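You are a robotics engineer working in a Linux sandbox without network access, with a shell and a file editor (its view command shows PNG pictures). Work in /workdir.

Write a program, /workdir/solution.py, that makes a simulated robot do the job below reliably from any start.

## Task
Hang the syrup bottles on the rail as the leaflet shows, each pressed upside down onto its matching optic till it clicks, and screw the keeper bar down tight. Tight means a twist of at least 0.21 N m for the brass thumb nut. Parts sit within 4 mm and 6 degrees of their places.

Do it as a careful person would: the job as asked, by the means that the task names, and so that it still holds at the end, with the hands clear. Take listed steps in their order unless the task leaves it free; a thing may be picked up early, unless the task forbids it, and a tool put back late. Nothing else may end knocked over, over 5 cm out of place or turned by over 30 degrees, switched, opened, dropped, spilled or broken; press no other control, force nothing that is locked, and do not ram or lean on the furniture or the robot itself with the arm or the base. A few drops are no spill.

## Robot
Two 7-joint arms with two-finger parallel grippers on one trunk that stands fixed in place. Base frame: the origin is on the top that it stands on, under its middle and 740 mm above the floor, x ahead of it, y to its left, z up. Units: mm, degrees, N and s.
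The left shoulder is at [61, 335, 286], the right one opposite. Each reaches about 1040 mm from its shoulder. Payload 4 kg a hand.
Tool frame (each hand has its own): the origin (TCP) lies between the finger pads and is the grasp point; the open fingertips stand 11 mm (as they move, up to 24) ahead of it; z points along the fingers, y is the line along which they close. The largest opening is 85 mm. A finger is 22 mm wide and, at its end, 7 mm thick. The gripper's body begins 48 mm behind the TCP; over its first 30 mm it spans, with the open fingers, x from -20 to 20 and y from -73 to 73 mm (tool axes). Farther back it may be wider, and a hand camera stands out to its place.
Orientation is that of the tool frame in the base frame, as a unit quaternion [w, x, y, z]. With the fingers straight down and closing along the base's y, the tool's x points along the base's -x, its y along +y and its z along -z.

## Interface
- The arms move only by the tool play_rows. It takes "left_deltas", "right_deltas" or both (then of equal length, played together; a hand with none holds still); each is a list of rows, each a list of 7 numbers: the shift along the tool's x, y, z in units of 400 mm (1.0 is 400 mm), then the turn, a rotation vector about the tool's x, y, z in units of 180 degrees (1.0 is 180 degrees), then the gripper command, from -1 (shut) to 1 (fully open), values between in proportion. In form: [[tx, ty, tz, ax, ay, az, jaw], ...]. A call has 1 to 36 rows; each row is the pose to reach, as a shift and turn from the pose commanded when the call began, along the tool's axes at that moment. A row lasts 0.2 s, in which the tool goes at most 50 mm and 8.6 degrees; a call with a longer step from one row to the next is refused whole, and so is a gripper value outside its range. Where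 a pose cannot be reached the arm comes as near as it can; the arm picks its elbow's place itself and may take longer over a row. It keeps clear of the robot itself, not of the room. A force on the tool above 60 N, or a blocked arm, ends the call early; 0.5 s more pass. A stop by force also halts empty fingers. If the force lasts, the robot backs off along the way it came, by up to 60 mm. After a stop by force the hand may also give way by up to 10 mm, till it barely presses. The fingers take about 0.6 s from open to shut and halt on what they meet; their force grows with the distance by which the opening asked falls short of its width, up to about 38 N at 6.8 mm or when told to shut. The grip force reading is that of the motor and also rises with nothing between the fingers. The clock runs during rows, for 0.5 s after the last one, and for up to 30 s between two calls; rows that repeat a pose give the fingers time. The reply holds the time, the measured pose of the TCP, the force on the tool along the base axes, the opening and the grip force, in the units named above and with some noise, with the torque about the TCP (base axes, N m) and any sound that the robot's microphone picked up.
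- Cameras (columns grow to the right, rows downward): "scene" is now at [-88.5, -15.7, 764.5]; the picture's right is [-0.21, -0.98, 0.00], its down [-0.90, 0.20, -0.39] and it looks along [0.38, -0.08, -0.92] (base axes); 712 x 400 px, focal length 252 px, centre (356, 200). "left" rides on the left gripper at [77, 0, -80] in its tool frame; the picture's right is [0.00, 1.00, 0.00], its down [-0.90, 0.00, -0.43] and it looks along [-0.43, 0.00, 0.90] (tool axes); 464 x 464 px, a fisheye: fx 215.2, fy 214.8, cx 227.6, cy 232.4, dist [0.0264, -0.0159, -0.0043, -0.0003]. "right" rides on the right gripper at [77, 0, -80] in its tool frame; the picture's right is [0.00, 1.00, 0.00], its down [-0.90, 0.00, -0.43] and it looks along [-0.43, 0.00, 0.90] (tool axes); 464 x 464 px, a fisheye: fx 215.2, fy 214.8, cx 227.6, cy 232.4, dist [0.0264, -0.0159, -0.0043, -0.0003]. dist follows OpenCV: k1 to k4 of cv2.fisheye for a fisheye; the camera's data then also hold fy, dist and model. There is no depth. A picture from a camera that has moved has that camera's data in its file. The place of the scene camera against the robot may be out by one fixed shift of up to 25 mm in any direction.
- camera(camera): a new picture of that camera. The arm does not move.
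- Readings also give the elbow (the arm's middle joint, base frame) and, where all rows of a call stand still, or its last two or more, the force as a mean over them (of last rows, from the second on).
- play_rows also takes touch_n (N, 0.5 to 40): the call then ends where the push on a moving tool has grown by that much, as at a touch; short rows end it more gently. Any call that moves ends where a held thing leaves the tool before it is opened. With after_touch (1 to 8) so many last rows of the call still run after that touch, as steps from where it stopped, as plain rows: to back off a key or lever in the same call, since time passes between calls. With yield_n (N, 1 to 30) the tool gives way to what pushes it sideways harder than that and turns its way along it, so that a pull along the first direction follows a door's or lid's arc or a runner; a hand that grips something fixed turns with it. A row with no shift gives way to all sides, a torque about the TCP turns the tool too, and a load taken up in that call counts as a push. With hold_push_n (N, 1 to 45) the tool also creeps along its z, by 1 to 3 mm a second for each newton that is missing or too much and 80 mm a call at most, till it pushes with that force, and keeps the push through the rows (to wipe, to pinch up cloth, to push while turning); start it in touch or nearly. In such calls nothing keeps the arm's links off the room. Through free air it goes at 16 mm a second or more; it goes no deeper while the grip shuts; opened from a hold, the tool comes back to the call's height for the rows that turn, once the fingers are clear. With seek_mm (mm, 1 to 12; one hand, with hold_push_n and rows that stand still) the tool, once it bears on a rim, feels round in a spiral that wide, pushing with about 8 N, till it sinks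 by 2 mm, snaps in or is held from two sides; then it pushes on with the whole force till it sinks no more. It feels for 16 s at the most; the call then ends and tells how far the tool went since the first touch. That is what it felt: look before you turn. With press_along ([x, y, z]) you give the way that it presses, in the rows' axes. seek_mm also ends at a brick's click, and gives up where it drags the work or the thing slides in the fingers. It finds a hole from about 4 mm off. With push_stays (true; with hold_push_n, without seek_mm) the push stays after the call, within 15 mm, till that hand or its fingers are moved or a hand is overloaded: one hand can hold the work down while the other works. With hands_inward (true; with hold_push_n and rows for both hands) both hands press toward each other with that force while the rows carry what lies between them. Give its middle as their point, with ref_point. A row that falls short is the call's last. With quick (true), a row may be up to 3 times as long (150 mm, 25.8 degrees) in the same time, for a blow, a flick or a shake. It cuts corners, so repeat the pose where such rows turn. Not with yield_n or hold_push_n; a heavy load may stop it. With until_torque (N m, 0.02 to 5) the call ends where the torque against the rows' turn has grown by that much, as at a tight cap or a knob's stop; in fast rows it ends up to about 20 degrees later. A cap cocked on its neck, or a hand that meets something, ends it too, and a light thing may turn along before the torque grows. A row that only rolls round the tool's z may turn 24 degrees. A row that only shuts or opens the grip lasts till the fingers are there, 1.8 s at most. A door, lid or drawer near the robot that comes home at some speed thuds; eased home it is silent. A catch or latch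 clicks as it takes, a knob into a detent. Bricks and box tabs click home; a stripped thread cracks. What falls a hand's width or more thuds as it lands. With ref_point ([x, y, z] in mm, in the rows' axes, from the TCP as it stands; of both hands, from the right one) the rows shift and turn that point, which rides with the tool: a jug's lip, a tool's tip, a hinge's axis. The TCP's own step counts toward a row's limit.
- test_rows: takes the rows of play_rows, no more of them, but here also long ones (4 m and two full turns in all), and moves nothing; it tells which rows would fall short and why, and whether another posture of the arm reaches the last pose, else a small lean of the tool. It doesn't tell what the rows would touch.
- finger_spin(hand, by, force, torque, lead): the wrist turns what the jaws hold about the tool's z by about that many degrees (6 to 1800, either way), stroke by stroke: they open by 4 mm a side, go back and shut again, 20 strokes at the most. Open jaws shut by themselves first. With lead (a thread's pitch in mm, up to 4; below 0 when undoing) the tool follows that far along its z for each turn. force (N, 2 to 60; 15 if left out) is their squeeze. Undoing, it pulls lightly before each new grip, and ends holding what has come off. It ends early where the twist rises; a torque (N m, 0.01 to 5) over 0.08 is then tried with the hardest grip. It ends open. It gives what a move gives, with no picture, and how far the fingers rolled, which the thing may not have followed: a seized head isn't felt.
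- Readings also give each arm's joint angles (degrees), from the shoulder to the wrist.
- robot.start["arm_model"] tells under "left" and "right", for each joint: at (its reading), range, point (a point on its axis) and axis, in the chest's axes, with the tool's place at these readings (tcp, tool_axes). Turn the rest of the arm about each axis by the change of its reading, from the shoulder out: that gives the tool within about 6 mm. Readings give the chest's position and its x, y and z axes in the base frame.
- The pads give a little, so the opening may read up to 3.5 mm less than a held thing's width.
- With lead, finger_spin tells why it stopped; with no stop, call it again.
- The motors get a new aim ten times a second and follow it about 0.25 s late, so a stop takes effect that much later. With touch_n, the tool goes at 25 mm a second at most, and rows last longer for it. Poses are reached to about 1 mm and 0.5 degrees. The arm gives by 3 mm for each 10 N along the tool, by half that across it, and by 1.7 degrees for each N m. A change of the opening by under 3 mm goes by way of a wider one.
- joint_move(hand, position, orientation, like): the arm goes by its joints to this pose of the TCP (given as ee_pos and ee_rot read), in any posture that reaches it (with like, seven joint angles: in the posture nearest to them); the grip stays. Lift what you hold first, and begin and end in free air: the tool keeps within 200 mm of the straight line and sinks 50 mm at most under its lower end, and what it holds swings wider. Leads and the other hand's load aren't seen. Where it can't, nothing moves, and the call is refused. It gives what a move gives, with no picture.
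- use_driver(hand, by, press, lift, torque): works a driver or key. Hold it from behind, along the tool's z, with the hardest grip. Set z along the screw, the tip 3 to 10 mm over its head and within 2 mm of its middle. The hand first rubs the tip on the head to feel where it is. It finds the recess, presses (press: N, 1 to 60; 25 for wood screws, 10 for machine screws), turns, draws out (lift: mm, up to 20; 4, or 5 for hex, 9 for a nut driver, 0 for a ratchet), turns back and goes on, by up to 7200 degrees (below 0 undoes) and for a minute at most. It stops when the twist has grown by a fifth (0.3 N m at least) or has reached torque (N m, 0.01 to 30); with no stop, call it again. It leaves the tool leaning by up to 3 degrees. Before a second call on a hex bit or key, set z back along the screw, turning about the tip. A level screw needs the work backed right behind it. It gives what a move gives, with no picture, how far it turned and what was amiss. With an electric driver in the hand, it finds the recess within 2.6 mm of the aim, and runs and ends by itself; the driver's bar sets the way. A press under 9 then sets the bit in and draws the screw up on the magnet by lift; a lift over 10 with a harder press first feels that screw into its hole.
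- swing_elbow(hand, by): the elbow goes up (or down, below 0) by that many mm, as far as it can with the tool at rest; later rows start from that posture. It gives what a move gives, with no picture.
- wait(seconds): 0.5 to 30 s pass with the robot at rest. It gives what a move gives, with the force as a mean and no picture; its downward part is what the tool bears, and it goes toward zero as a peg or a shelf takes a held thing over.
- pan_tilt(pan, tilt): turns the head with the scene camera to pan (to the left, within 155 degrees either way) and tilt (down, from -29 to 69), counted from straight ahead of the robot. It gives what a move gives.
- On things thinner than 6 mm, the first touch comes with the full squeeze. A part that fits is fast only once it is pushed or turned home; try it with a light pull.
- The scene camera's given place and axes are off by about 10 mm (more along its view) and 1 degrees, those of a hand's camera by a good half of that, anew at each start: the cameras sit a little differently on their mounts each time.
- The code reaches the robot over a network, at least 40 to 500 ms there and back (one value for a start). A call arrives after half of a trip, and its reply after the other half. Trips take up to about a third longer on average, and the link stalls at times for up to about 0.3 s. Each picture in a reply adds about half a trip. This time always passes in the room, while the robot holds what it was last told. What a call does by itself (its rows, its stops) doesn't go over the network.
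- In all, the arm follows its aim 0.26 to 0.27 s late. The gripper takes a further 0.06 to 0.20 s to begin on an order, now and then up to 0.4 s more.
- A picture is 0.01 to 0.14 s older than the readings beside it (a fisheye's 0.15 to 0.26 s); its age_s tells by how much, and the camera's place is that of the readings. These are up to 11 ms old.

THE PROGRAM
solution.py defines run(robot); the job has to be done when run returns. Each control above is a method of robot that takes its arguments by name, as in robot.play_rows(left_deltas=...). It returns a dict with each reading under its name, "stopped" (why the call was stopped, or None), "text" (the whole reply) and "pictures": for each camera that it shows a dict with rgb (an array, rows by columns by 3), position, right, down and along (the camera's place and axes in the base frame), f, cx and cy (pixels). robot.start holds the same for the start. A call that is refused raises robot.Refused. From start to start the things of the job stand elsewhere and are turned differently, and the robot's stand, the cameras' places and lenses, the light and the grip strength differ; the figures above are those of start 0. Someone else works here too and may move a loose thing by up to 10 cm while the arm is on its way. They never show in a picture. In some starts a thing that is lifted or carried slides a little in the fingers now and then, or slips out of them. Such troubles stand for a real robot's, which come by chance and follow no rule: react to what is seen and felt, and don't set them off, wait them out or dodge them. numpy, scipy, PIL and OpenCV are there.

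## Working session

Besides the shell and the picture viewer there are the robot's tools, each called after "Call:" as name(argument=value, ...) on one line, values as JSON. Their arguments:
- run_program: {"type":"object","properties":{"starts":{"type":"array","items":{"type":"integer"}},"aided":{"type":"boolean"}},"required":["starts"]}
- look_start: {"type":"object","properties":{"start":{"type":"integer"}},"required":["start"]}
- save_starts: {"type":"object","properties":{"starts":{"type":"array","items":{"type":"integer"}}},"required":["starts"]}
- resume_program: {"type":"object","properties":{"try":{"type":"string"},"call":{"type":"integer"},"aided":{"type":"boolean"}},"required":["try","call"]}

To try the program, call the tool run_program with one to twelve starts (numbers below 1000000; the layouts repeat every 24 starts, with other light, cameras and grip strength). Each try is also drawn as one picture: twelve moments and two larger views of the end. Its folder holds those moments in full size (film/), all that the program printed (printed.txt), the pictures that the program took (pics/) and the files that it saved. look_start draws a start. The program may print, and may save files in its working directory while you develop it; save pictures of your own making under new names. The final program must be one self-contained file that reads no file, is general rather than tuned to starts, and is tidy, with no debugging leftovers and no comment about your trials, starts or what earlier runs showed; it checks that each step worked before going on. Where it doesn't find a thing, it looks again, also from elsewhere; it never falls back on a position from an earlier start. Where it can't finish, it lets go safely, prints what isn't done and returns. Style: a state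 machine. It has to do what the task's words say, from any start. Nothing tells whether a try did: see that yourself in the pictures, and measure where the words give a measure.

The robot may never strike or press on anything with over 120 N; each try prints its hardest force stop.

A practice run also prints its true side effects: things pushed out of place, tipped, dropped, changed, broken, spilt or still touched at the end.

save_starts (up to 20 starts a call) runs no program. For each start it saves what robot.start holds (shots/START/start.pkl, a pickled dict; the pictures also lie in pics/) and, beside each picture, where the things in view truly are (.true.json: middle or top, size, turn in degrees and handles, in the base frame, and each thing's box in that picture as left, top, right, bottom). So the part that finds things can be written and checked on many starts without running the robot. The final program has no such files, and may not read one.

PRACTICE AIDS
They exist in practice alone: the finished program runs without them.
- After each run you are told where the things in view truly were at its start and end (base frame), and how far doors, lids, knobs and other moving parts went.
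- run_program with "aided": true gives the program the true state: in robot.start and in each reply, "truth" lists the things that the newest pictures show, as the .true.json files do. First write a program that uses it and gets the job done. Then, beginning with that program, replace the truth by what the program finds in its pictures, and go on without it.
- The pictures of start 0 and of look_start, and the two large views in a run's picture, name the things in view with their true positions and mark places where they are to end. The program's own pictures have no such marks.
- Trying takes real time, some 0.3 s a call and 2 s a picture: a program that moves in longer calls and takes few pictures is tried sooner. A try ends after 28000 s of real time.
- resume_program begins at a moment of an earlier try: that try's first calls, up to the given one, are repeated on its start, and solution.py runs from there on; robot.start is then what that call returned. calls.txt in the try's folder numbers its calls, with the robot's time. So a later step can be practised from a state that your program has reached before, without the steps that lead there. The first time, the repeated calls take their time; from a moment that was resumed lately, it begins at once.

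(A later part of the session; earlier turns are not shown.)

```bash
cd /workdir; cat src/d_parts* src/e_arm* src/f_plan* src/g_grasp*
```

```text
# Every part's frame has x toward the stand's front, y along the rail and z up, as the part stands on the table.
PITCH = 88.0
RAIL_X, RAIL_TOP = -29.0, 80.4
POST_X, POST_Y, POST_TOP, STUD_TOP = 20.7, 155.0, 209.0, 275.0
SLOT_X, SLOT_TOP, POCKET_X, BRACKET_TOP = -7.3, 34.3, 8.2, 42.0
TONGUE_X, TONGUE_END, HOOK_UNDERSIDE, COLLAR_TOP, CORK_TOP = -34.4, 43.8, 67.6, 80.4, 103.0
BOTTLE_HEIGHT, SLEEVE_HEIGHT, BAR_THICKNESS, NUT_HEIGHT = 150.0, 45.0, 8.0, 18.0
OPTIC_X, SAG, SAG_CENTRE = 21.0, 3.0, (13.0, 0.0, 72.0)
THREAD_PITCH, THREAD_LENGTH = 1.25, 7.5
LABEL_ARC = 80.5
TABLE_BACK, TABLE_FRONT, TABLE_SIDE = -390.0, 295.0, 650.0


def rectangle(shape, x, y, z):
    """A flat rectangle's edges; one of x, y and z is a number, the other two are ranges."""
    spans = [np.atleast_1d(v) for v in (x, y, z)]
    a, b, c, d = (tuple(p) for p in itertools.product(*spans))
    shape.loop(a, b, d, c)


def make_stand():
    s = Shape(4.0)
    s.box((-58.3, 58.3), (-184.7, 184.7), (0, 8.3), edges="")
    rectangle(s, (-58.3, 58.3), (-184.7, 184.7), 8.3)
    s.box((RAIL_X - 4.4, RAIL_X + 4.4), (-140, 140), (40.7, RAIL_TOP))
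    for at in ((POST_X, POST_Y), (POST_X, -POST_Y)):
        s.lathe([(10, 8), (10, POST_TOP)], at)
        s.spacing = 2.0
        s.lathe([(4, POST_TOP), (4, STUD_TOP)], at)
        s.ring(10, POST_TOP, at)
        s.ring(4, STUD_TOP, at)
        s.spacing = 4.0
    s.spacing = 2.0
    for y in (-PITCH, 0, PITCH):
        rectangle(s, (39, 55.2), (y - 30.6, y + 30.6), 8.3)
        rectangle(s, RAIL_X + 4.4, (y - 17, y + 17), (45.3, 75.2))
        s.paint("vivid", [42, 52], [y - 27, y + 27], [8.3])
        s.paint("vivid", [RAIL_X + 4.4], [y - 10, y + 10], [52, 68])
        s.paint("plain", [28, 47], [y - 44, y + 44], [8.3])
        for side in (-20.7, 20.7):
            s.lathe([(4, RAIL_TOP), (1.7, 88.5)], (RAIL_X, y + side))
    return s


def make_bracket():
    s, width = Shape(2.0), (-16.8, 16.8)
    back, front, slot = -18.7, 17.6, (SLOT_X - 5.45, SLOT_X + 5.45)
    for x, low in (((back, slot[0]), 0), ((slot[1], front), 0), ((back, front), SLOT_TOP)):
        s.box(x, width, (low, BRACKET_TOP), edges="")
    side = [(back, 0), (back, BRACKET_TOP), (front, BRACKET_TOP), (front, 0),
            (slot[1], 0), (slot[1], SLOT_TOP), (slot[0], SLOT_TOP), (slot[0], 0)]
    for y in width:
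        s.loop(*[(x, y, z) for x, z in side])
    for x, z in side:
        s.line((x, width[0], z), (x, width[1], z))
    rectangle(s, (POCKET_X - 4.5, POCKET_X + 4.5), (-10.5, 10.5), BRACKET_TOP)
    s.paint("dark", [POCKET_X - 1, POCKET_X + 1], [-6, 0, 6], [BRACKET_TOP])
    s.paint("grey", [-13, -5], [-11, 0, 11], [BRACKET_TOP])
    s.paint("grey", [back, front], [-9, 9], [12, 30])
    s.paint("grey", [7], width, [12, 30])
    return s


def make_optic():
    s, width = Shape(2.0), (-9.9, 9.9)
    s.lathe([(22, 0), (22, 12)], outline=False)
    s.lathe([(9.2, 22.8), (20.7, 33.5), (20.7, 47)])
    s.lathe([(19.5, 47), (19.5, 66.3)], outline=False)
    s.lathe([(20.7, 66.3), (20.7, COLLAR_TOP)])
    s.lathe([(8.5, COLLAR_TOP), (8.5, 99), (7.3, CORK_TOP)])
    for radius, z in ((20.7, 47), (20.7, 66.3), (20.7, COLLAR_TOP), (8.5, COLLAR_TOP), (7.3, CORK_TOP)):
        s.ring(radius, z)
    back, inner, top = TONGUE_X - 3.9, TONGUE_X + 3.9, 76.7
    s.box((back, -15), width, (HOOK_UNDERSIDE, top), edges="")
    s.box((back, inner), width, (TONGUE_END, top), edges="")
    side = [(-18, top), (back, top), (back, TONGUE_END), (inner, TONGUE_END), (inner, HOOK_UNDERSIDE),
            (-18, HOOK_UNDERSIDE)]
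    for y in width:
        for (x0, z0), (x1, z1) in zip(side, side[1:]):
            s.line((x0, y, z0), (x1, y, z1))
    for x, z in side[1:4]:
        s.line((x, width[0], z), (x, width[1], z))
    s.paint_round("own", 16, [COLLAR_TOP], range(0, 360, 45))
    s.paint_round("own", 20.7, [40, 73], range(0, 360, 45))
    s.paint("own", [-35, -30, -25], [-6, 6], [top])
    s.paint("own", [back], [-5, 5], [52, 68])
    s.paint("own", [TONGUE_X], width, [52, 68])
    return s


def make_bottle():
    s = Shape(3.0)
    s.lathe([(24.4, 2), (24.4, 96), (21.8, 107), (14.5, 121)])
    s.ring(24, 1.5)
    s.spacing = 2.0
    s.lathe([(13.1, 121), (13.1, BOTTLE_HEIGHT)])
    for radius, z in ((13.1, 122.5), (13.1, BOTTLE_HEIGHT), (10, BOTTLE_HEIGHT)):
        s.ring(radius, z)
    for z in (21.3, 80.5):
        s.ring(24.4, z, arc=(-LABEL_ARC, LABEL_ARC))
    for a in np.radians([-LABEL_ARC, LABEL_ARC]):
        s.line(*[(24.4 * np.cos(a), 24.4 * np.sin(a), z) for z in (21.3, 80.5)])
    s.paint_round("own", 24.4, [10, 88])
    s.paint_round("own", 19.2, [112])
    s.paint_round("dark", 13.1, [130, 142], range(0, 360, 45))
    return s


def make_tube(radius, bore, foot, height, tone):
    s = Shape(1.5)
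    s.lathe([(radius, foot), (radius, height)])
    for r, z in ((radius, foot), (radius, height), (bore, height)):
        s.ring(r, z)
    s.paint_round(tone, (radius + bore) / 2, [height], range(0, 360, 45))
    s.paint("bore", [-0.7, 0.7], [-0.7, 0.7], [height])
    return s


def make_bar():
    s = Shape(4.0)
    s.box((-15, 15), (-172, 172), (0, BAR_THICKNESS))
    s.spacing = 1.5
    for y in (-POST_Y, POST_Y):
        s.ring(5, BAR_THICKNESS, (0, y))
    s.paint("blue", [-9, 9], [-167, *range(-135, 136, 30), 167], [BAR_THICKNESS])
    return s


def make_rest():
    s = Shape(3.0)
    for y in (-110, 110):
        s.box((-30, 30), (y - 6, y + 6), (0, 12))
        s.paint("white", [-24, -12, 0, 12, 24], [y], [12])
        s.paint("dull", [-39, -35, 35, 39], [y], [12])
    s.box((-8, 8), (-104, 104), (0, 3), edges="")
    return s


def make_leaflet():
    """The board's own plane: x out of its face, y along its foot, z up its slope."""
    s = Shape(6.0)
    s.box((-30, 0), (-210, 210), (0, 300), edges="")
    rectangle(s, 0, (-210, 210), (0, 300))
    rectangle(s, 0, (8.6, 193.2), (15, 74))
    rectangle(s, 0, (30, 170), (26.2, 41.5))
    s.paint("grey", [0], [-190, -30, 120, 190], [8, 120, 170])
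    s.paint("vivid", [0], [56, 101, 146], [20, 48])
    return s


def make_solid(*boxes, lathes=()):
    s = Shape()
    for box in boxes:
        s.box(*box, edges="")
    for profile, at in lathes:
        s.lathe(profile, at, outline=False)
    return s


SHAPES = {"stand": make_stand(), "bracket": make_bracket(), "optic": make_optic(), "bottle": make_bottle(),
          "sleeve": make_tube(10.7, 4.8, 0, SLEEVE_HEIGHT, "steel"), "nut": make_tube(15.6, 3.7, 3.0, NUT_HEIGHT, "brass"),
          "bar": make_bar(), "rest": make_rest(), "leaflet": make_leaflet()}

# Balls (x, y, z, radius) that hold a carried part.
LOAD_BALLS = {
    "bracket": [(x, y, z, 13) for x in (-8, 8) for y in (-7, 7) for z in (10, 32)],
    "optic": [(0, 0, 16, 24), (0, 0, 42, 23), (0, 0, 68, 24), (0, 0, 94, 11), (-31, 0, 68, 13), (-34, 0, 52, 12)],
    "bottle": [(0, 0, z, 27) for z in (18, 45, 72, 98)] + [(0, 0, 137, 16)],
    "sleeve": [(0, 0, z, 13) for z in (9, 23, 36)],
    "nut": [(0, 0, 9, 17)],
    "bar": [(0, y, 4, 17) for y in range(-160, 161, 20)],
}
FULL_OPENING = 85.0


def fingertip(opening):
    """How far the fingertips stand ahead of the TCP at this opening."""
    return float(np.sqrt(57.15 ** 2 - (opening / 2 - 5.5) ** 2) - 33.0)


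def gripper(hand, opening):
    """The finger pads, and the rest of the gripper as far as it stands in its camera's way."""
    h, t, pads, rest = opening / 2, fingertip(opening), Shape(), Shape()
    for side in (1, -1):
        pads.box((-10.8, 10), (side * h, side * (h + 6.2)), (t - 38, t - 0.8))
        rest.box((-10, 10), (side * (h + 6.9), side * (h + 16)), (t - 50, t - 9), edges="")
        rest.box((-19, 19), (side * (h - 6), side * (h + 30)), (t - 80, t - 39), edges="")
        rest.box((-20, 20), (side * 8, side * (h + 30)), (-90, t - 59), edges="")
    rest.box((-38, 38), (-45, 45), (-160, -68), edges="")
    return [Thing("gripper", shape, np.eye(4), hand=hand) for shape in (pads, rest)]


def tool_balls(opening):
    """Balls (x, y, z, radius) that hold the hand, with a margin that grows away from the fingertips."""
    h, t = opening / 2, fingertip(opening)
    finger = [(x, h + 3.5, t - 4.5, 5) for x in (-7, 0, 7)]
    finger += [(x, h + 7.5, t - z, 9.5) for x in (-3.5, 3.5) for z in (16, 31)]
    finger += [(x, h + 15, t - 53, 16) for x in (-4, 4)]
    finger += [(0, h / 2 + 41, -60, 19), (0, 60, -82, 18), (0, 46, -102, 20), (0, h / 2 + 9, -62, 20)]
    body = [(0, 0, -98, 42), (0, 0, -130, 45), (0, 0, -165, 50), (0, 0, -205, 50), (0, 0, -250, 50),
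            (78, 0, -90, 21), (87, 0, -112, 22), (52, 0, -112, 17), (-40, 0, -92, 27), (-40, 0, -122, 27),
            (52, 22, -180, 34), (52, -22, -180, 34)]
    return np.array(finger + [(x, -y, z, r) for x, y, z, r in finger] + body, float)


class Arm:
    """One arm's joints: where they put the tool and the links, and which readings reach a pose."""

    UPPER, FORE, HAND = 420.8, 314.4, 309.5
    LINK_RADII = np.array([58] * 2 + [56] * 5 + [58] * 2 + [54] * 3 + [50] * 3, float)

    def __init__(self, hand, start):
        model, chest = start["arm_model"][hand], np.array(start["chest position"])
        self.at, self.limits = np.array(model["at"]), np.array(model["range"], float)
        self.points, self.axes = np.array(model["point"]) + chest, unit(model["axis"])
        self.tcp = np.array(model["tcp"]) + chest
        self.tool_axes = Rotation.from_matrix(np.array(model["tool_axes"]).T).as_matrix()
        self.side = 1 if hand == "left" else -1
        self.signs = np.array([-self.side, 1, self.side, 1, self.side, 1, self.side])
        self.shoulder = np.array([*self.points[0, :2], self.points[1, 2]])

    def forward(self, q):
        """Tool poses, and each joint's point and axis, for rows of joint angles."""
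        q = np.atleast_2d(q)
        r, t = np.broadcast_to(np.eye(3), (len(q), 3, 3)), np.zeros((len(q), 3))
        points, axes = np.empty((2, len(q), 7, 3))
        for i in range(7):
            points[:, i], axes[:, i] = r @ self.points[i] + t, r @ self.axes[i]
            r = r @ turn(self.axes[i], q[:, i] - self.at[i])
            t = points[:, i] - r @ self.points[i]
        return pose(r @ self.tcp + t, r @ self.tool_axes), points, axes

    def links(self, q):
        """Tool poses and the centres of the link balls: shoulder, upper arm, elbow, forearm, wrist."""
        tool, p, a = self.forward(q)
        shoulder, elbow, wrist = p[:, 1], p[:, 3], p[:, 5]
        centres = [shoulder + 14 * a[:, 1], shoulder - 14 * a[:, 1]]
        centres += [shoulder + (elbow - shoulder) * s / 6 for s in range(1, 6)]
        centres += [elbow + 14 * a[:, 3], elbow - 14 * a[:, 3]]
        centres += [elbow + (wrist - elbow) * s / 5 for s in range(1, 5)]
        centres += [wrist + 14 * a[:, 5], wrist - 14 * a[:, 5]]
        return tool, np.stack(centres, 1)

    def balls(self, q, opening):
        """Balls (x, y, z, radius) that hold the whole arm in one posture."""
        (tool,), (links,) = self.links(q)
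        own = tool_balls(opening)
        return np.vstack([np.column_stack([links, self.LINK_RADII]), np.column_stack([apply(tool, own[:, :3]), own[:, 3]])])

    def follow(self, goal, q, rounds=8):
        """The postures nearest to q that reach the goal poses, and which of them did."""
        q = np.array(np.atleast_2d(q), float)
        for left in range(rounds, -1, -1):
            tool, points, axes = self.forward(q)
            spin = Rotation.from_matrix(goal[..., :3, :3] @ tool[:, :3, :3].transpose(0, 2, 1)).as_rotvec()
            miss = np.hstack([(goal[..., :3, 3] - tool[:, :3, 3]) / 300, spin])
            worst = np.abs(miss).max(1)
            if not left or worst.max() < 3e-4:
                return q, worst < 2e-3
            j = np.concatenate([np.cross(axes, tool[:, None, :3, 3] - points) / 300, axes], 2)
            step = (j @ np.linalg.solve(j.transpose(0, 2, 1) @ j + 3e-4 * np.eye(6), miss[..., None]))[..., 0]
            q += np.degrees(step * np.minimum(1, 0.4 / (np.abs(step).max(1, keepdims=True) + 1e-9)))

    def room(self, q):
        """Degrees to the nearest joint limit."""
        return np.minimum(q - self.limits[:, 0], self.limits[:, 1] - q).min(-1)

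    def postures(self, goals, swings=np.arange(-100, 101, 20)):
        """Postures for each goal pose over the elbow's swing, with the index of the goal that each one reaches."""
        index = np.repeat(np.arange(len(goals)), len(swings))
        swing = np.radians(np.tile(swings, len(goals)))[:, None]
        wrist = (goals[:, :3, 3] - self.HAND * goals[:, :3, 2] - self.shoulder)[index]
        span, along = norm(wrist)[:, None], unit(wrist)
        cosine = np.clip((self.UPPER ** 2 + span ** 2 - self.FORE ** 2) / (2 * self.UPPER * span), -1, 0.999)
        up = unit(EZ - along * along[:, 2:])
        upper = cosine * along + np.sqrt(1 - cosine ** 2) * (np.cos(swing) * up + np.sin(swing) * np.cross(along, up))

        def aim(v):
            return np.degrees([np.arctan2(v[:, 1], v[:, 0]), np.arccos(np.clip(v[:, 2], -1, 1))])

        a1, a2 = aim(upper)
        frame = turn(EZ, a1) @ turn(EY, a2)
        a3, a4 = aim(np.einsum("nji,nj->ni", frame, unit(wrist - self.UPPER * upper)))
        rest = (frame @ turn(EZ, a3) @ turn(EY, a4)).transpose(0, 2, 1) @ goals[index, :3, :3]
        a = np.column_stack([a1, a2, a3, a4, *aim(rest[:, :, 2]), np.degrees(np.arctan2(-rest[:, 2, 1], rest[:, 2, 0]))])
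        a = np.vstack([a, a * [1, -1, 1, 1, 1, 1, 1] + [180, 0, 180, 0, 0, 0, 0]])
        a = np.vstack([a, a * [1, 1, 1, 1, 1, -1, 1] + [0, 0, 0, 0, 180, 0, 180]])
        q, index = wrap(a * self.signs), np.tile(index, 4)
        keep = (self.room(q) > 0) & (np.tile(span[:, 0], 4) < self.UPPER + self.FORE)
        q, index = q[keep], index[keep]
        if not len(q):
            return q, index
        q, reached = self.follow(goals[index], q, rounds=5)
        return q[reached], index[reached]
def robot_body():
    """The robot's own fixed parts: the mast between the arms, and the arms' columns."""
    foot = make_solid(((-135, 64), (-33, 33), (0, 128)), ((-215, -45), (-90, 90), (690, 840)),
                      lathes=[([(53, 0), (53, 58)], (-8, 0))])
    pole = make_solid(((-38, 38), (-23, 23), (0, 660)))
    column = make_solid(lathes=[([(48, 0), (48, 205)], (0, 0))])
    return [Thing("robot", foot, np.eye(4)), Thing("robot", pole, pose((0, 0, 100), turn(EY, -14.5))),
            Thing("robot", column, upright(61, 335)), Thing("robot", column, upright(61, -335))]


class Space:
    """The free space for one arm, with its fingers and its load as they are or will be."""

    def __init__(self, arm, obstacles, other_balls, wall, opening, load=None):
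        self.arm, self.obstacles, self.other, self.wall = arm, obstacles, other_balls, wall
        self.hand_balls = tool_balls(opening)
        if load is not None:
            kind, in_hand = load
            balls = np.array(LOAD_BALLS[kind], float)
            self.hand_balls = np.vstack([self.hand_balls, np.column_stack([apply(in_hand, balls[:, :3]), balls[:, 3]])])

    def _gaps(self, centres, radii, cap):
        flat, r = centres.reshape(-1, 3), np.tile(radii, len(centres))
        gap = np.minimum(flat[:, 2], flat[:, 0] - self.wall) - r
        for thing in self.obstacles:
            hull = apply(thing.at, thing.shape.corners)
            reach = (r + cap)[:, None]
            near = np.flatnonzero(((flat > hull.min(0) - reach) & (flat < hull.max(0) + reach)).all(1))
            if len(near):
                gap[near] = np.minimum(gap[near], thing.shape.distance(apply(inverse(thing.at), flat[near])) - r[near])
        squares = (flat ** 2).sum(1)[:, None] - 2 * flat @ self.other[:, :3].T + (self.other[:, :3] ** 2).sum(1)
        gap = np.minimum(gap, (np.sqrt(np.maximum(squares, 0)) - self.other[:, 3]).min(1) - r)
        return np.minimum(gap.reshape(centres.shape[:2]).min(1), cap)

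    def _column_gaps(self, centres, radii):
        offset = centres - self.arm.shoulder
        offset[..., 2] = np.maximum(offset[..., 2], 0)
        return (norm(offset) - radii - 48).min(1)

    def hand_gap(self, tools, cap=40.0):
        """The least gap of the hand and its load, for each tool pose."""
        centres, radii = apply(tools, self.hand_balls[:, :3]), self.hand_balls[:, 3]
        return np.minimum(self._gaps(centres, radii, cap), self._column_gaps(centres, radii))

    def gap(self, q, cap=40.0):
        """The least gap of the whole arm, for each posture."""
        tools, links = self.arm.links(q)
        radii = self.arm.LINK_RADII
        gap = np.minimum(self.hand_gap(tools, cap), self._gaps(links[:, 2:], radii[2:], cap))
        gap = np.minimum(gap, self._column_gaps(links[:, 10:], radii[10:] - 8))
        own = apply(inverse(tools), links[:, :8])
        apart = norm(own[:, :, None] - self.hand_balls[:, :3]) - self.hand_balls[:, 3] - (radii[:8, None] - 8)
        return np.minimum(gap, apart.min((1, 2)))

    def passable(self, a, b, need):
        """Whether the straight way in joint space keeps the gap; need holds it for both ends and between."""
        n = int(np.sum(np.abs(b - a) * [10, 12, 8, 8, 4, 5, 2]) / 45) + 2
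        share = np.linspace(0, 1, n)
        for part in (share[2::4], share):
            q = a + (b - a) * part[:, None]
            if len(q) and (self.gap(q) < need(q)).any():
                return False
        return True

    def route(self, start, goal, rng, margin=22.0, tries=500):
        """Joint waypoints from start to goal, or None."""
        ends = np.array([start, goal])
        at_ends = np.minimum(self.gap(ends) - 2, margin)

        def need(q):
            away = np.abs(q[:, None] - ends).max(2)
            return np.minimum((at_ends + 0.6 * np.maximum(away - 8, 0)).min(1), margin)

        if self.passable(start, goal, need):
            return [start, goal]
        low = np.maximum(ends.min(0) - 45, self.arm.limits[:, 0] + 6)
        high = np.minimum(ends.max(0) + 45, self.arm.limits[:, 1] - 6)
        trees = [([start], [-1]), ([goal], [-1])]

        def grow(tree, toward, stride):
            nodes, parents = tree
            i = int(norm((np.array(nodes) - toward) * [1, 1, 1, 1, 0.5, 0.6, 0.3]).argmin())
            step = toward - nodes[i]
            new = nodes[i] + step * min(1, stride / (np.abs(step).max() + 1e-9))
            if not self.passable(nodes[i], new, need):
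                return None
            nodes.append(new)
            parents.append(i)
            return new

        def branch(tree):
            nodes, parents = tree
            i = len(nodes) - 1
            while i >= 0:
                yield nodes[i]
                i = parents[i]

        for attempt in range(tries):
            new = grow(trees[attempt % 2], rng.uniform(low, high), rng.uniform(15, 60))
            if new is not None and grow(trees[1 - attempt % 2], new, 360) is not None:
                return self._shorten(list(branch(trees[0]))[::-1] + list(branch(trees[1]))[1:], need)
        return None

    def _shorten(self, path, need):
        for _ in range(2):
            path = [p for a, b in zip(path, path[1:]) for p in (a, (a + b) / 2)] + path[-1:]
            out, i = [path[0]], 0
            while i < len(path) - 1:
                i = next(j for j in range(len(path) - 1, i, -1) if j == i + 1 or self.passable(path[i], path[j], need))
                out.append(path[i])
            path = out[::-1]
        return path


def rate_strokes(space, stations):
    """Rate straight strokes of the tool through the stations, each an array with one pose for each candidate.

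    The work is done at the first station, and the stroke is entered at the second. Returns three arrays,
    over the postures that can do it: the candidate, the merit, and the posture at the entry.
    """
    arm, alive = space.arm, np.arange(len(stations[0]))
    for tools in stations:
        alive = alive[space.hand_gap(tools[alive], cap=1.0) > 0] if len(alive) else alive
    first, index = arm.postures(stations[0][alive]) if len(alive) else (np.zeros((0, 7)), alive)
    index, merit, entry = alive[index], np.full(len(first), 100.0), first
    for number, tools in enumerate(stations):
        if not len(index):
            return index, merit, entry
        q, reached = arm.follow(tools[index], first, rounds=6)
        ease = np.min([arm.room(q) - 3, np.abs(q[:, 5]) - 10, q[:, 3] - 16], axis=0)
        keep = np.flatnonzero(reached & (ease > 0) & (np.abs(q - first).max(1) < 50))
        gap = space.gap(q[keep], cap=12.0) if len(keep) else np.zeros(0)
        keep, gap = keep[gap > 0], gap[gap > 0]
        entry = q if number == 1 else entry
        first, entry, index = first[keep], entry[keep], index[keep]
        merit = np.min([merit[keep], 2 * np.minimum(ease[keep], 15), 18 + gap], axis=0)
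    if len(index):
        elbow = arm.forward(first)[1][:, 3, 2]
        merit = merit - np.maximum(0, 560 - elbow) / 15 - np.maximum(0, np.abs(first[:, 2]) - 100) / 10
    return index, merit, entry
def grip(centre, heading, lean, ahead):
    """A tool pose in a part's frame.

    The camera's side faces heading; lean tips the wrist toward that side (below zero) or away from it;
    the point centre lies so far ahead of the TCP.
    """
    r = turn(EZ, heading) @ turn(EY, -lean) @ np.diag([1.0, -1, -1])
    return pose(np.array(centre, float) - ahead * r[:, 2], r)


class Grasp:
    """One way to hold a part: its width between the fingers, and tool poses that hold it so, each with a cost."""

    def __init__(self, width, spare, grips, seats=True):
        self.width, self.opening, self.seats = width, width + spare, seats
        self.grips, self.costs = (np.array(column, float) for column in zip(*grips))


def sine(degrees):
    return float(np.sin(np.radians(degrees)))


def steps(half, step):
    return range(-half, half + 1, step)


GRASPS = {
    "bracket": [
        Grasp(36.3, 18, [(grip((0, 0, 30), h, lean, 10), abs(lean) / 6) for h in (90, -90) for lean in steps(60, 10)]),
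        Grasp(33.6, 18, [(grip((11 * sine(90 - lean), 0, 15 + 10 * abs(sine(lean))), h, sign * lean, fingertip(33.6)),
                          4 + abs(lean) / 6 + sign) for h, sign in ((180, 1), (0, -1)) for lean in steps(70, 10)])],
    "optic": [
        Grasp(41.4, 18, [(grip((0, 0, 58), h + turned, lean, 5), abs(lean) / 8 + abs(turned) / 6 + extra)
                         for h, extra in ((180, 0), (0, 2)) for turned in steps(45, 15) for lean in steps(60, 15)])],
    "bottle": [
        Grasp(48.8, 24, [(grip((0, 0, z), 180 + turned, lean, 3), (90 - lean) / 5 + abs(turned) / 8 + (z - 66) / 6)
                         for z in (66, 84) for turned in steps(50, 10) for lean in (88, 82, 76)]),
        Grasp(26.2, 22, [(grip((0, 0, 139), h, lean, 10), abs(lean) / 5)
                         for h in range(0, 360, 30) for lean in steps(60, 20)], seats=False)],
    "sleeve": [
        Grasp(21.4, 22, [(grip((0, 0, 32), h, lean, 10), abs(lean) / 5)
                         for h in range(0, 360, 30) for lean in steps(45, 15)])],
    "nut": [
        Grasp(31.5, 20, [(grip((0, 0, 3), h, 0, fingertip(31.5)), 0) for h in range(0, 360, 15)]),
        Grasp(31.5, 20, [(grip((0, 0, 3 + 11 * abs(sine(lean))), h, lean, fingertip(31.5)), abs(lean) / 5)
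                         for h in range(0, 360, 30) for lean in (-35, -20, 20, 35)], seats=False)],
    "bar": [
        Grasp(30.0, 22, [(grip((0, y, 1 + 11 * abs(sine(lean))), h, lean, fingertip(30)), 6 * (y == 0) + abs(lean) / 2)
                         for h in (90, -90) for y in (0, 44 * sine(h)) for lean in (-15, 0, 15)])],
}
# The open hand astride the middle of a bar that leans on its rest.
ASTRIDE = Grasp(30.0, 22, [(grip((0, 0, 1 + 11 * abs(sine(lean))), h, lean, fingertip(30)), abs(lean) / 2)
                           for h in (90, -90) for lean in steps(30, 15)], seats=False)
# A finer choice of grips, for a small part that stands in a corner.
CRAMPED = {kind: Grasp(width, 16, [(grip((0, 0, low + 11 * abs(sine(lean))), h, lean, fingertip(width)) @ pose(aside * EX),
                                    abs(lean) / 5 + abs(aside) / 2) for h in range(0, 360, 15) for lean in steps(60, 10)
                                   for aside in (-4, 0, 4)], seats=False)
           for kind, width, low in (("nut", 31.5, 3), ("sleeve", 21.4, 22))}
# The turns about its upright axis that leave a part as it was, and how far it sinks onto its seat.
SYMMETRIES = {"sleeve": range(0, 360, 30), "nut": range(0, 360, 15), "bar": (0, 180)}
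OVERLAP = {"bracket": SLOT_TOP, "optic": HOOK_UNDERSIDE - TONGUE_END, "bottle": CORK_TOP - COLLAR_TOP,
           "sleeve": STUD_TOP - POST_TOP, "bar": STUD_TOP - POST_TOP - SLEEVE_HEIGHT,
           "nut": STUD_TOP - POST_TOP - SLEEVE_HEIGHT - BAR_THICKNESS}
BACK, LIFT, HOVER = 60.0, 45.0, 22.0


def seat(kind, y, hung=False):
    """Where a part is put, in the stand's frame, or where it hangs once it is let go."""
    bracket_z = RAIL_TOP - SLOT_TOP
    optic_z = bracket_z + BRACKET_TOP - HOOK_UNDERSIDE
    bar_z = POST_TOP + SLEEVE_HEIGHT
    sagging = pose(SAG_CENTRE, turn(EY, SAG)) @ pose(np.negative(SAG_CENTRE))
    return {"bracket": upright(RAIL_X - SLOT_X, y, bracket_z),
            "optic": (sagging if hung else np.eye(4)) @ upright(OPTIC_X, y, optic_z),
            "bottle": sagging @ pose((OPTIC_X, y, optic_z + COLLAR_TOP + BOTTLE_HEIGHT), turn(EX, 180)),
            "sleeve": upright(POST_X, y, POST_TOP),
            "bar": upright(POST_X, 0, bar_z),
            "nut": upright(POST_X, y, bar_z + BAR_THICKNESS)}[kind]
```

```bash
cd /workdir; cat src/h_fit* src/i_find* src/k_scene*
```

```text
STILL = np.zeros((1, 3))
ON_TABLE = (10, 10, 0.05, 0.02, 0.02, 10)
IN_FINGERS = (0.4, 0.02, 0.4, 0.01, 0.3, 0.01)
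SLID = (1.5, 0.02, 1.5, 0.01, 0.8, 0.01)
AS_SEEN = (0.4, 0.4, 0.4, 0.01, 0.3, 0.01)
IN_PLACE = (2, 2, 0.7, 0.3, 0.3, 0.5)


def lattice(*spans):
    """Shifts on a grid; each span is (half width, step)."""
    axes = [np.arange(-int(half / step), int(half / step) + 1) * step for half, step in spans]
    return np.stack(np.meshgrid(*axes, *[[0.0]] * (3 - len(spans))), -1).reshape(-1, 3)


def without(things, *left_out):
    return [thing for thing in things if all(thing is not other for other in left_out)]


def search(thing, views, others, seeds, moves, blur=1.2):
    """The best pose among the seeds and their moves, and how well the views bear it out, from 0 to 1."""
    slack = norm(moves).max() + max(norm(apply(seed, thing.shape.middle) - apply(seeds[0], thing.shape.middle)) for seed in seeds)
    blockers = [view.blockers(thing.moved(seeds[0]), without(others, thing), slack) for view in views]
    merits = []
    for seed in seeds:
        sums, counts = map(sum, zip(*[view.support(thing.moved(seed), near, moves, blur) for view, near in zip(views, blockers)]))
        edges, patches = sums / (counts + [[4], [1]])
        merits.append(0.6 * edges + 0.4 * patches if thing.shape.patches else edges)
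    i, j = np.unravel_index(np.argmax(merits), (len(seeds), len(moves)))
    return shifted(seeds[i], moves[j]), float(merits[i][j])


def merit(thing, views, others):
    return search(thing, views, others, [thing.at], STILL, 0.7)[1]


def nearest_views(point, views, others, count=4):
    """The views that show this point best."""
    marker = Thing("point", SHAPES["nut"], pose(point))
    points = point + lattice((12, 12), (12, 12))
    worth = [(view.in_sight(points, view.blockers(marker, others)).mean() + 0.01) * view.scale(point) for view in views]
    return [views[i] for i in np.argsort(worth)[::-1][:count]]


def edge_terms(view, thing, others, reach):
    """Edge misses in pixels, their weights, and how a twist of the thing or of the camera changes them."""
    points, pixels, normals = view.edges(thing, view.blockers(thing, others))
    if not len(points):
        return np.zeros(0), np.zeros(0), np.zeros((0, 6)), np.zeros((0, 6))
    miss, weight = view.match(pixels, normals, reach)
    p = apply(inverse(view.eye), points)
    slope = np.column_stack([np.sum((view.lens(p + 0.01 * e) - pixels) * normals, 1) / 0.01 for e in np.eye(3)])
    pivot = view.tool if thing.hand else thing.pivot
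    own = slope @ view.eye[:3, :3].T @ pivot[:3, :3]
    return (miss, weight / (1 + (miss / (0.25 * reach)) ** 2),
            np.hstack([own, np.radians(np.cross(apply(inverse(pivot), points), own))]),
            -np.hstack([slope, np.radians(np.cross(p, slope))]))


def fit(free, views, others, reaches=(3, 3, 2, 2, 1.5, 1.5), cameras=()):
    """Draw the things onto the pictures' edges, and the cameras' mounts with them where these are named.

    free maps each thing to how far its pose may be off, along and about the axes of its pivot.
    """
    things = list(free)
    spread = np.concatenate([*free.values(), *[(5, 5, 8, 0.7, 0.7, 0.7)] * len(cameras)])
    gone = np.concatenate([np.zeros(6 * len(things)), *[untwist(camera.mount) for camera in cameras]])
    for reach in reaches:
        h, g = np.diag(spread ** -2.0), -gone / spread ** 2
        for (i, thing), view in itertools.product(enumerate(things), views):
            if thing.hand in (None, view.hand):
                miss, weight, by_thing, by_camera = edge_terms(view, thing, [*without(others, *things), *things], reach)
                j = np.zeros((len(miss), len(spread) // 6, 6))
                j[:, i] = by_thing
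                if view.camera in cameras:
                    j[:, len(things) + cameras.index(view.camera)] = by_camera
                j = j.reshape(len(miss), len(spread))
                h, g = h + j.T @ (j * weight[:, None]), g + j.T @ (weight * miss)
        change = np.linalg.solve(h, g)
        gone += change
        for item, step in zip([*things, *cameras], change.reshape(-1, 6)):
            if isinstance(item, Camera):
                item.mount = item.mount @ twist(step)
            else:
                item.at = item.pivot @ twist(step) @ inverse(item.pivot) @ item.at
SURE, LIKELY, PRESENT = 0.6, 0.53, 0.45
CELL = 4.0
GROUND = np.stack(np.meshgrid(np.arange(-200, 600, CELL), np.arange(-900, 600, CELL), [0.0], indexing="ij"), -1)[:, :, 0]


def rough_calibration(view):
    """Learn a camera's place from the finger pads in its picture, and the table's hue in it."""
    (pads, rest), screens = view.screens, view.screens
    view.screens = [rest]
    at, _ = search(pads, [view], [], [np.eye(4)], lattice((16, 2), (16, 2), (22, 2.5)), blur=2.5)
    at, _ = search(pads, [view], [], [at], lattice((3, 0.75), (3, 0.75), (4.5, 1.5)))
    view.camera.mount = pose(-at[:3, 3] @ MOUNT[:3, :3])
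    fit({pads: [0.01] * 6}, [view], [], cameras=[view.camera])
    view.screens = screens
    points = view.tool[:3, 3] * [0, 1, 0] + 280 * EX + lattice((100, 10), (200, 10))
    red, blue = view.hues
    view.camera.table_hue = float(np.median(sample(blue - red, view.project(points[view.in_sight(points, screens)]))))


def chart(views, tone, z):
    """How far the views agree that there is this tone at each place of the ground grid, at this height."""
    points = (GROUND + z * EZ).reshape(-1, 3)
    total, weight = np.zeros(len(points)), np.full(len(points), 0.05)
    for view in views:
        pixels = view.project(points)
        w = np.minimum(view.scale(points), 0.6) * sample(view.clear, pixels)
        total, weight = total + w * sample(view.tones[tone], pixels), weight + w
    return np.float32(total / weight).reshape(GROUND.shape[:2])


def spread(image, x, y=None):
    return cv2.GaussianBlur(image, (0, 0), (y or x) / CELL, sigmaY=x / CELL)


def peaks(image, count, apart):
    top = (image == ndimage.maximum_filter(image, int(2 * apart / CELL) + 1)) & (image > 0.1 * image.max())
    return GROUND[top][np.argsort(-image[top])[:count]]


def best_of(thing, views, others, trials, freedom=ON_TABLE, blur=1.5):
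    """Search each trial (seeds, moves), fit the most promising ones, and return the best thing with its merit."""
    found = sorted((search(thing, views, others, *trial, blur) for trial in trials), key=lambda f: -f[1])
    best = (None, -1.0)
    for at, rough in found[:3]:
        if rough > found[0][1] - 0.05:
            candidate = thing.moved(at)
            fit({candidate: freedom}, views, others)
            best = max(best, (candidate, merit(candidate, views, others)), key=lambda f: f[1])
    return best


def find_stand(views, others):
    """The stand, by its three labels in a row."""
    labels = [spread(chart(views, colour, 8.3), 9, 14) for colour in COLOURS]
    cells = int(PITCH / CELL)
    rows = np.max([np.roll(a, cells, 1) * b * np.roll(c, -cells, 1) for a, b, c in itertools.permutations(labels)], axis=0)
    trials = [([upright(*label, yaw) @ upright(-47, 0) for yaw in range(-10, 11, 2)], lattice((9, 3), (15, 3)))
              for label in peaks(rows, 2, 60)]
    return best_of(Thing("stand", SHAPES["stand"], np.eye(4)), views, others, trials, blur=2.0)


def read_labels(stand, views):
    """Where each colour belongs along the rail."""
    def strength(colour, y):
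        points = apply(stand.at, (47, y, 8.3) + lattice((6, 2), (28, 2)))
        return sum(sample(view.tones[colour], view.project(points[view.in_sight(points, view.screens, stand)])).sum() for view in views)

    strengths = {(colour, y): strength(colour, y) for colour in COLOURS for y in (-PITCH, 0, PITCH)}
    return dict(max((list(zip(COLOURS, ys)) for ys in itertools.permutations((-PITCH, 0, PITCH))),
                    key=lambda order: sum(strengths[place] for place in order)))


def find_leaflet(views, others):
    """The leaflet's board, by the red and the green bottle in its view from above."""
    red, green = (spread(chart(views, colour, 36), 16) for colour in ("red", "green"))
    pairs = np.roll(red, 11, 1) * np.roll(green, -11, 1) * (clearance(others, GROUND + 30 * EZ) > 30)
    lean = pose((17, -101, 6.8), turn(EY, -30))
    trials = [([upright(*panel, yaw) @ lean for yaw in range(-24, 41, 4)], lattice((24, 6), (24, 6)))
              for panel in peaks(pairs, 3, 50)]
    return best_of(Thing("leaflet", SHAPES["leaflet"], np.eye(4)), views, others, trials, blur=2.0)


def clearance(things, points):
    flat = points.reshape(-1, 3)
    return np.min([t.shape.distance(apply(inverse(t.at), flat)) for t in things], axis=0).reshape(points.shape[:-1])


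def on_table(stand, points, margin=0.0):
    x, y, _ = np.moveaxis(apply(inverse(stand.at), points), -1, 0)
    return (x > TABLE_BACK + margin) & (x < TABLE_FRONT - margin) & (np.abs(y) < TABLE_SIDE - margin)


# For each kind: the tone that gives it away, that tone's height and radius, and the step in which its turn is tried.
SIGNS = {"bottle": ("own", 100, 20, 360), "optic": ("own", 77, 19, 20), "bracket": ("grey", 38, 16, 15),
         "sleeve": ("bore", 45, 5, 360), "nut": ("bore", 18, 5, 360)}


def find_part(part, views, others, allowed):
    """A part that stands on the table, anywhere on the allowed cells of the ground grid."""
    tone, z, radius, step = SIGNS[part.kind]
    image = chart(views, part.colour if tone == "own" else tone, z)
    image = (spread(image, 0.6 * radius) - spread(image, 1.8 * radius)) * allowed
    lit = image > 0
    image[lit] *= clearance(others, GROUND[lit] + z * EZ * (tone != "bore")) > 9
    places = peaks(image, 8 if tone == "bore" else 4, max(12, 1.5 * radius))
    best = (None, 0.0)
    for place in places:
        near = nearest_views(place + z * EZ, views, others)
        turns = [upright(*place, yaw) for yaw in range(0, 360, 3 * step)]
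        at, _ = search(part, near, others, turns, lattice((15, 3), (15, 3)), 2.0)
        turns = [at @ upright(0, 0, 0, yaw) for yaw in range(0, 360, step)]
        best = max(best, best_of(part, near, others, [(turns, lattice((4, 2), (4, 2)))]), key=lambda f: f[1])
        if best[1] > SURE:
            break
    return (turn_to_label(best[0], views, others)[0], best[1]) if best[0] and part.kind == "bottle" else best


# How the hues of a bottle's glass differ from those of its label.
TINTS = {"green": (-0.23, -0.25), "yellow": (0.14, -0.55), "red": (0.42, -0.03)}


def turn_to_label(bottle, views, others):
    """The bottle, turned about its axis so that its label lies as seen, and how clearly that shows."""
    angles, heights, tint = np.arange(0, 360, 2), np.arange(30, 73, 6), np.array(TINTS[bottle.colour])
    normals = turn(EZ, angles) @ EX
    points = apply(bottle.at, (24.4 * normals[:, None] + heights[:, None] * EZ).reshape(-1, 3))
    outward = np.repeat(normals @ bottle.at[:3, :3].T, len(heights), 0)
    evidence = np.zeros(len(angles))
    for view in views:
        toward = unit(view.eye[:3, 3] - points)
        facing = np.sum(toward * outward, 1)
        weight = ramp(facing / norm(np.cross(toward, bottle.at[:3, 2])), 0.3, 0.7) * facing * view.scale(points) ** 2
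        weight *= view.in_sight(points, view.blockers(bottle, others))
        paper = view.camera.table_hue * np.array([-0.45, 0.5]) - [0.02, 0]
        depth = (sample(np.dstack(view.hues), view.project(points)) - paper) @ tint / (tint @ tint)
        evidence += (weight * np.clip(1 - 2.2 * depth, -1, 1)).reshape(len(angles), -1).mean(1)
    fits = (np.abs(wrap(angles[:, None] - angles)) <= LABEL_ARC) @ evidence
    best = angles[fits.argmax()]
    return bottle.moved(bottle.at @ upright(0, 0, 0, best)), fits.max() - fits[np.abs(wrap(angles - best)) >= 10].max()


def find_bar(bar, views, others, allowed):
    """The bar, flat or tipped off its rest."""
    blobs, count = ndimage.label((chart(views, "blue", 16) * allowed) > 0.3)
    if not count:
        return None, 0.0
    points = GROUND[blobs == np.bincount(blobs.ravel())[1:].argmax() + 1]
    along = np.linalg.svd(points - points.mean(0), full_matrices=False)[2][0]
    reach = points @ along
    middle = points.mean(0) + along * ((reach.max() + reach.min()) / 2 - reach.mean())
    level = upright(*middle[:2], 0, wrap(np.degrees(np.arctan2(along[1], along[0])) - 90, 180))
    trials = [([level @ pose(z * EZ, turn(EY, tilt)) @ upright(0, 0, -BAR_THICKNESS / 2)], lattice((6, 2), (12, 3)))
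              for z, tilt in ((16, 0), (4, 0), (11, 30), (11, -30))]
    return best_of(bar, views, others, trials, (5, 5, 2, 0.5, 8, 3))


def find(part, views, others, allowed):
    return (find_bar if part.kind == "bar" else find_part)(part.moved(np.eye(4)), views, others, allowed)


def find_rest(bar, views, others):
    """The bar's rest, near the bar."""
    rest = Thing("rest", SHAPES["rest"], np.eye(4))
    near = nearest_views(bar.middle, views, others)
    trials = [([upright(*bar.middle[:2]) @ upright(x, 0)], lattice((3, 3), (120, 4))) for x in steps(72, 9)]
    return best_of(rest, near, others, trials)


def calibrate(views, things, others):
    """Fit both cameras' mounts together with the finger pads and these things on the table."""
    free, screens = {thing: ON_TABLE for thing in things}, [view.screens for view in views]
    for hand, view in {view.hand: view for view in views}.items():
        free[Thing("pads", view.screens[0].shape, np.eye(4), hand=hand)] = (0.3, 0.3, 0.3, 0.05, 0.05, 0.05)
    for view in views:
        view.screens = view.screens[1:]
    fit(free, views, others, (4, 4, 3, 3, 2, 2, 1.5, 1.5), list({view.camera: None for view in views}))
    for view, own in zip(views, screens):
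        view.screens = own


def follow_part(part, view, others):
    """A loose part near its last pose, from one close picture."""
    turns = [part.pivot @ upright(0, 0, 0, yaw) @ inverse(part.pivot) @ part.at
             for yaw in ((0, -5, 5) if part.kind in ("bracket", "optic") else (0,))]
    freedom = (5, 5, 1, 0.5, 8, 3) if part.kind == "bar" else ON_TABLE[:5] + (5 if len(turns) > 1 else 0.02,)
    return best_of(part, [view], others, [(turns, lattice((6, 1.5), (6, 1.5)))], freedom)


def follow_held(part, view, others):
    """A part in the fingers: where it was, unless the picture clearly shows that it has slid or swung."""
    options = [best_of(part, [view], others, [([part.at], STILL)], IN_FINGERS)]
    for swings, doubt in (((0,), 0.05), ((-12, -8, -4, 4, 8, 12), 0.12)):
        seeds = [pose(rotation=turn(EY, angle)) @ part.at for angle in swings]
        found, merit_found = best_of(part, [view], others, [(seeds, lattice((12, 1), (0, 1), (12, 1)))], SLID)
        options.append((found, merit_found - doubt))
    return max(options, key=lambda option: option[1])


def seated_merit(part, view, others):
    """How well a picture bears out that a part sits in its place."""
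    return best_of(part, [view], others, [([part.at], lattice((3, 1.5), (3, 1.5)))], IN_PLACE)[1]
class Slot:
    """A place on the stand, and the part that sits there."""

    def __init__(self, kind, y, colour=None):
        self.kind, self.y, self.colour, self.part = kind, y, colour, None

    def __str__(self):
        side = "left" if self.y > 0 else "right" if self.y < 0 else "middle"
        return self.kind if self.kind == "bar" else f"{self.colour or side} {self.kind}"


class Scene:
    """What is known of the table: the stand and its slots, the other fixed things, and the parts."""

    def __init__(self):
        self.stand, self.slots = None, []
        self.fixtures, self.parts = robot_body(), []

    def set_stand(self, stand, order):
        """Take in the stand, with its slots in the leaflet's order."""
        self.stand = stand
        self.fixtures.append(stand)
        self.slots = ([Slot("bracket", y) for y in order.values()]
                      + [Slot(kind, y, colour) for kind in ("optic", "bottle") for colour, y in order.items()]
                      + [Slot("sleeve", -POST_Y), Slot("sleeve", POST_Y), Slot("bar", 0.0)]
                      + [Slot("nut", -POST_Y), Slot("nut", POST_Y)])

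    @property
    def things(self):
        return self.fixtures + self.parts

    @property
    def loose(self):
        return without(self.parts, *[slot.part for slot in self.slots])

    @property
    def wall(self):
        return self.stand.at[0, 3] + TABLE_BACK if self.stand else -200.0

    @property
    def next_slots(self):
        """The empty slots of the first step that is not done."""
        empty = [slot for slot in self.slots if slot.part is None]
        return [slot for slot in empty if slot.kind == empty[0].kind]

    def seat(self, slot, hung=False):
        return self.stand.at @ seat(slot.kind, slot.y, hung)

    def support(self, slot):
        """The thing that bears the slot's part."""
        below = {"optic": "bracket", "bottle": "optic"}.get(slot.kind)
        return next((other.part for other in self.slots if (other.kind, other.y) == (below, slot.y)), self.stand)

    @property
    def free_ground(self):
        """The cells of the ground grid on which a part can stand and be seen."""
        free = on_table(self.stand, GROUND)
        for leaflet in (t for t in self.fixtures if t.kind == "leaflet"):
            x, y, _ = np.moveaxis(apply(inverse(upright(*leaflet.at[:2, 3], 0, yaw_of(leaflet.at))), GROUND), -1, 0)
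            free &= (x > 0) | (np.abs(y) > 215 - 0.4 * x)
        return free
```

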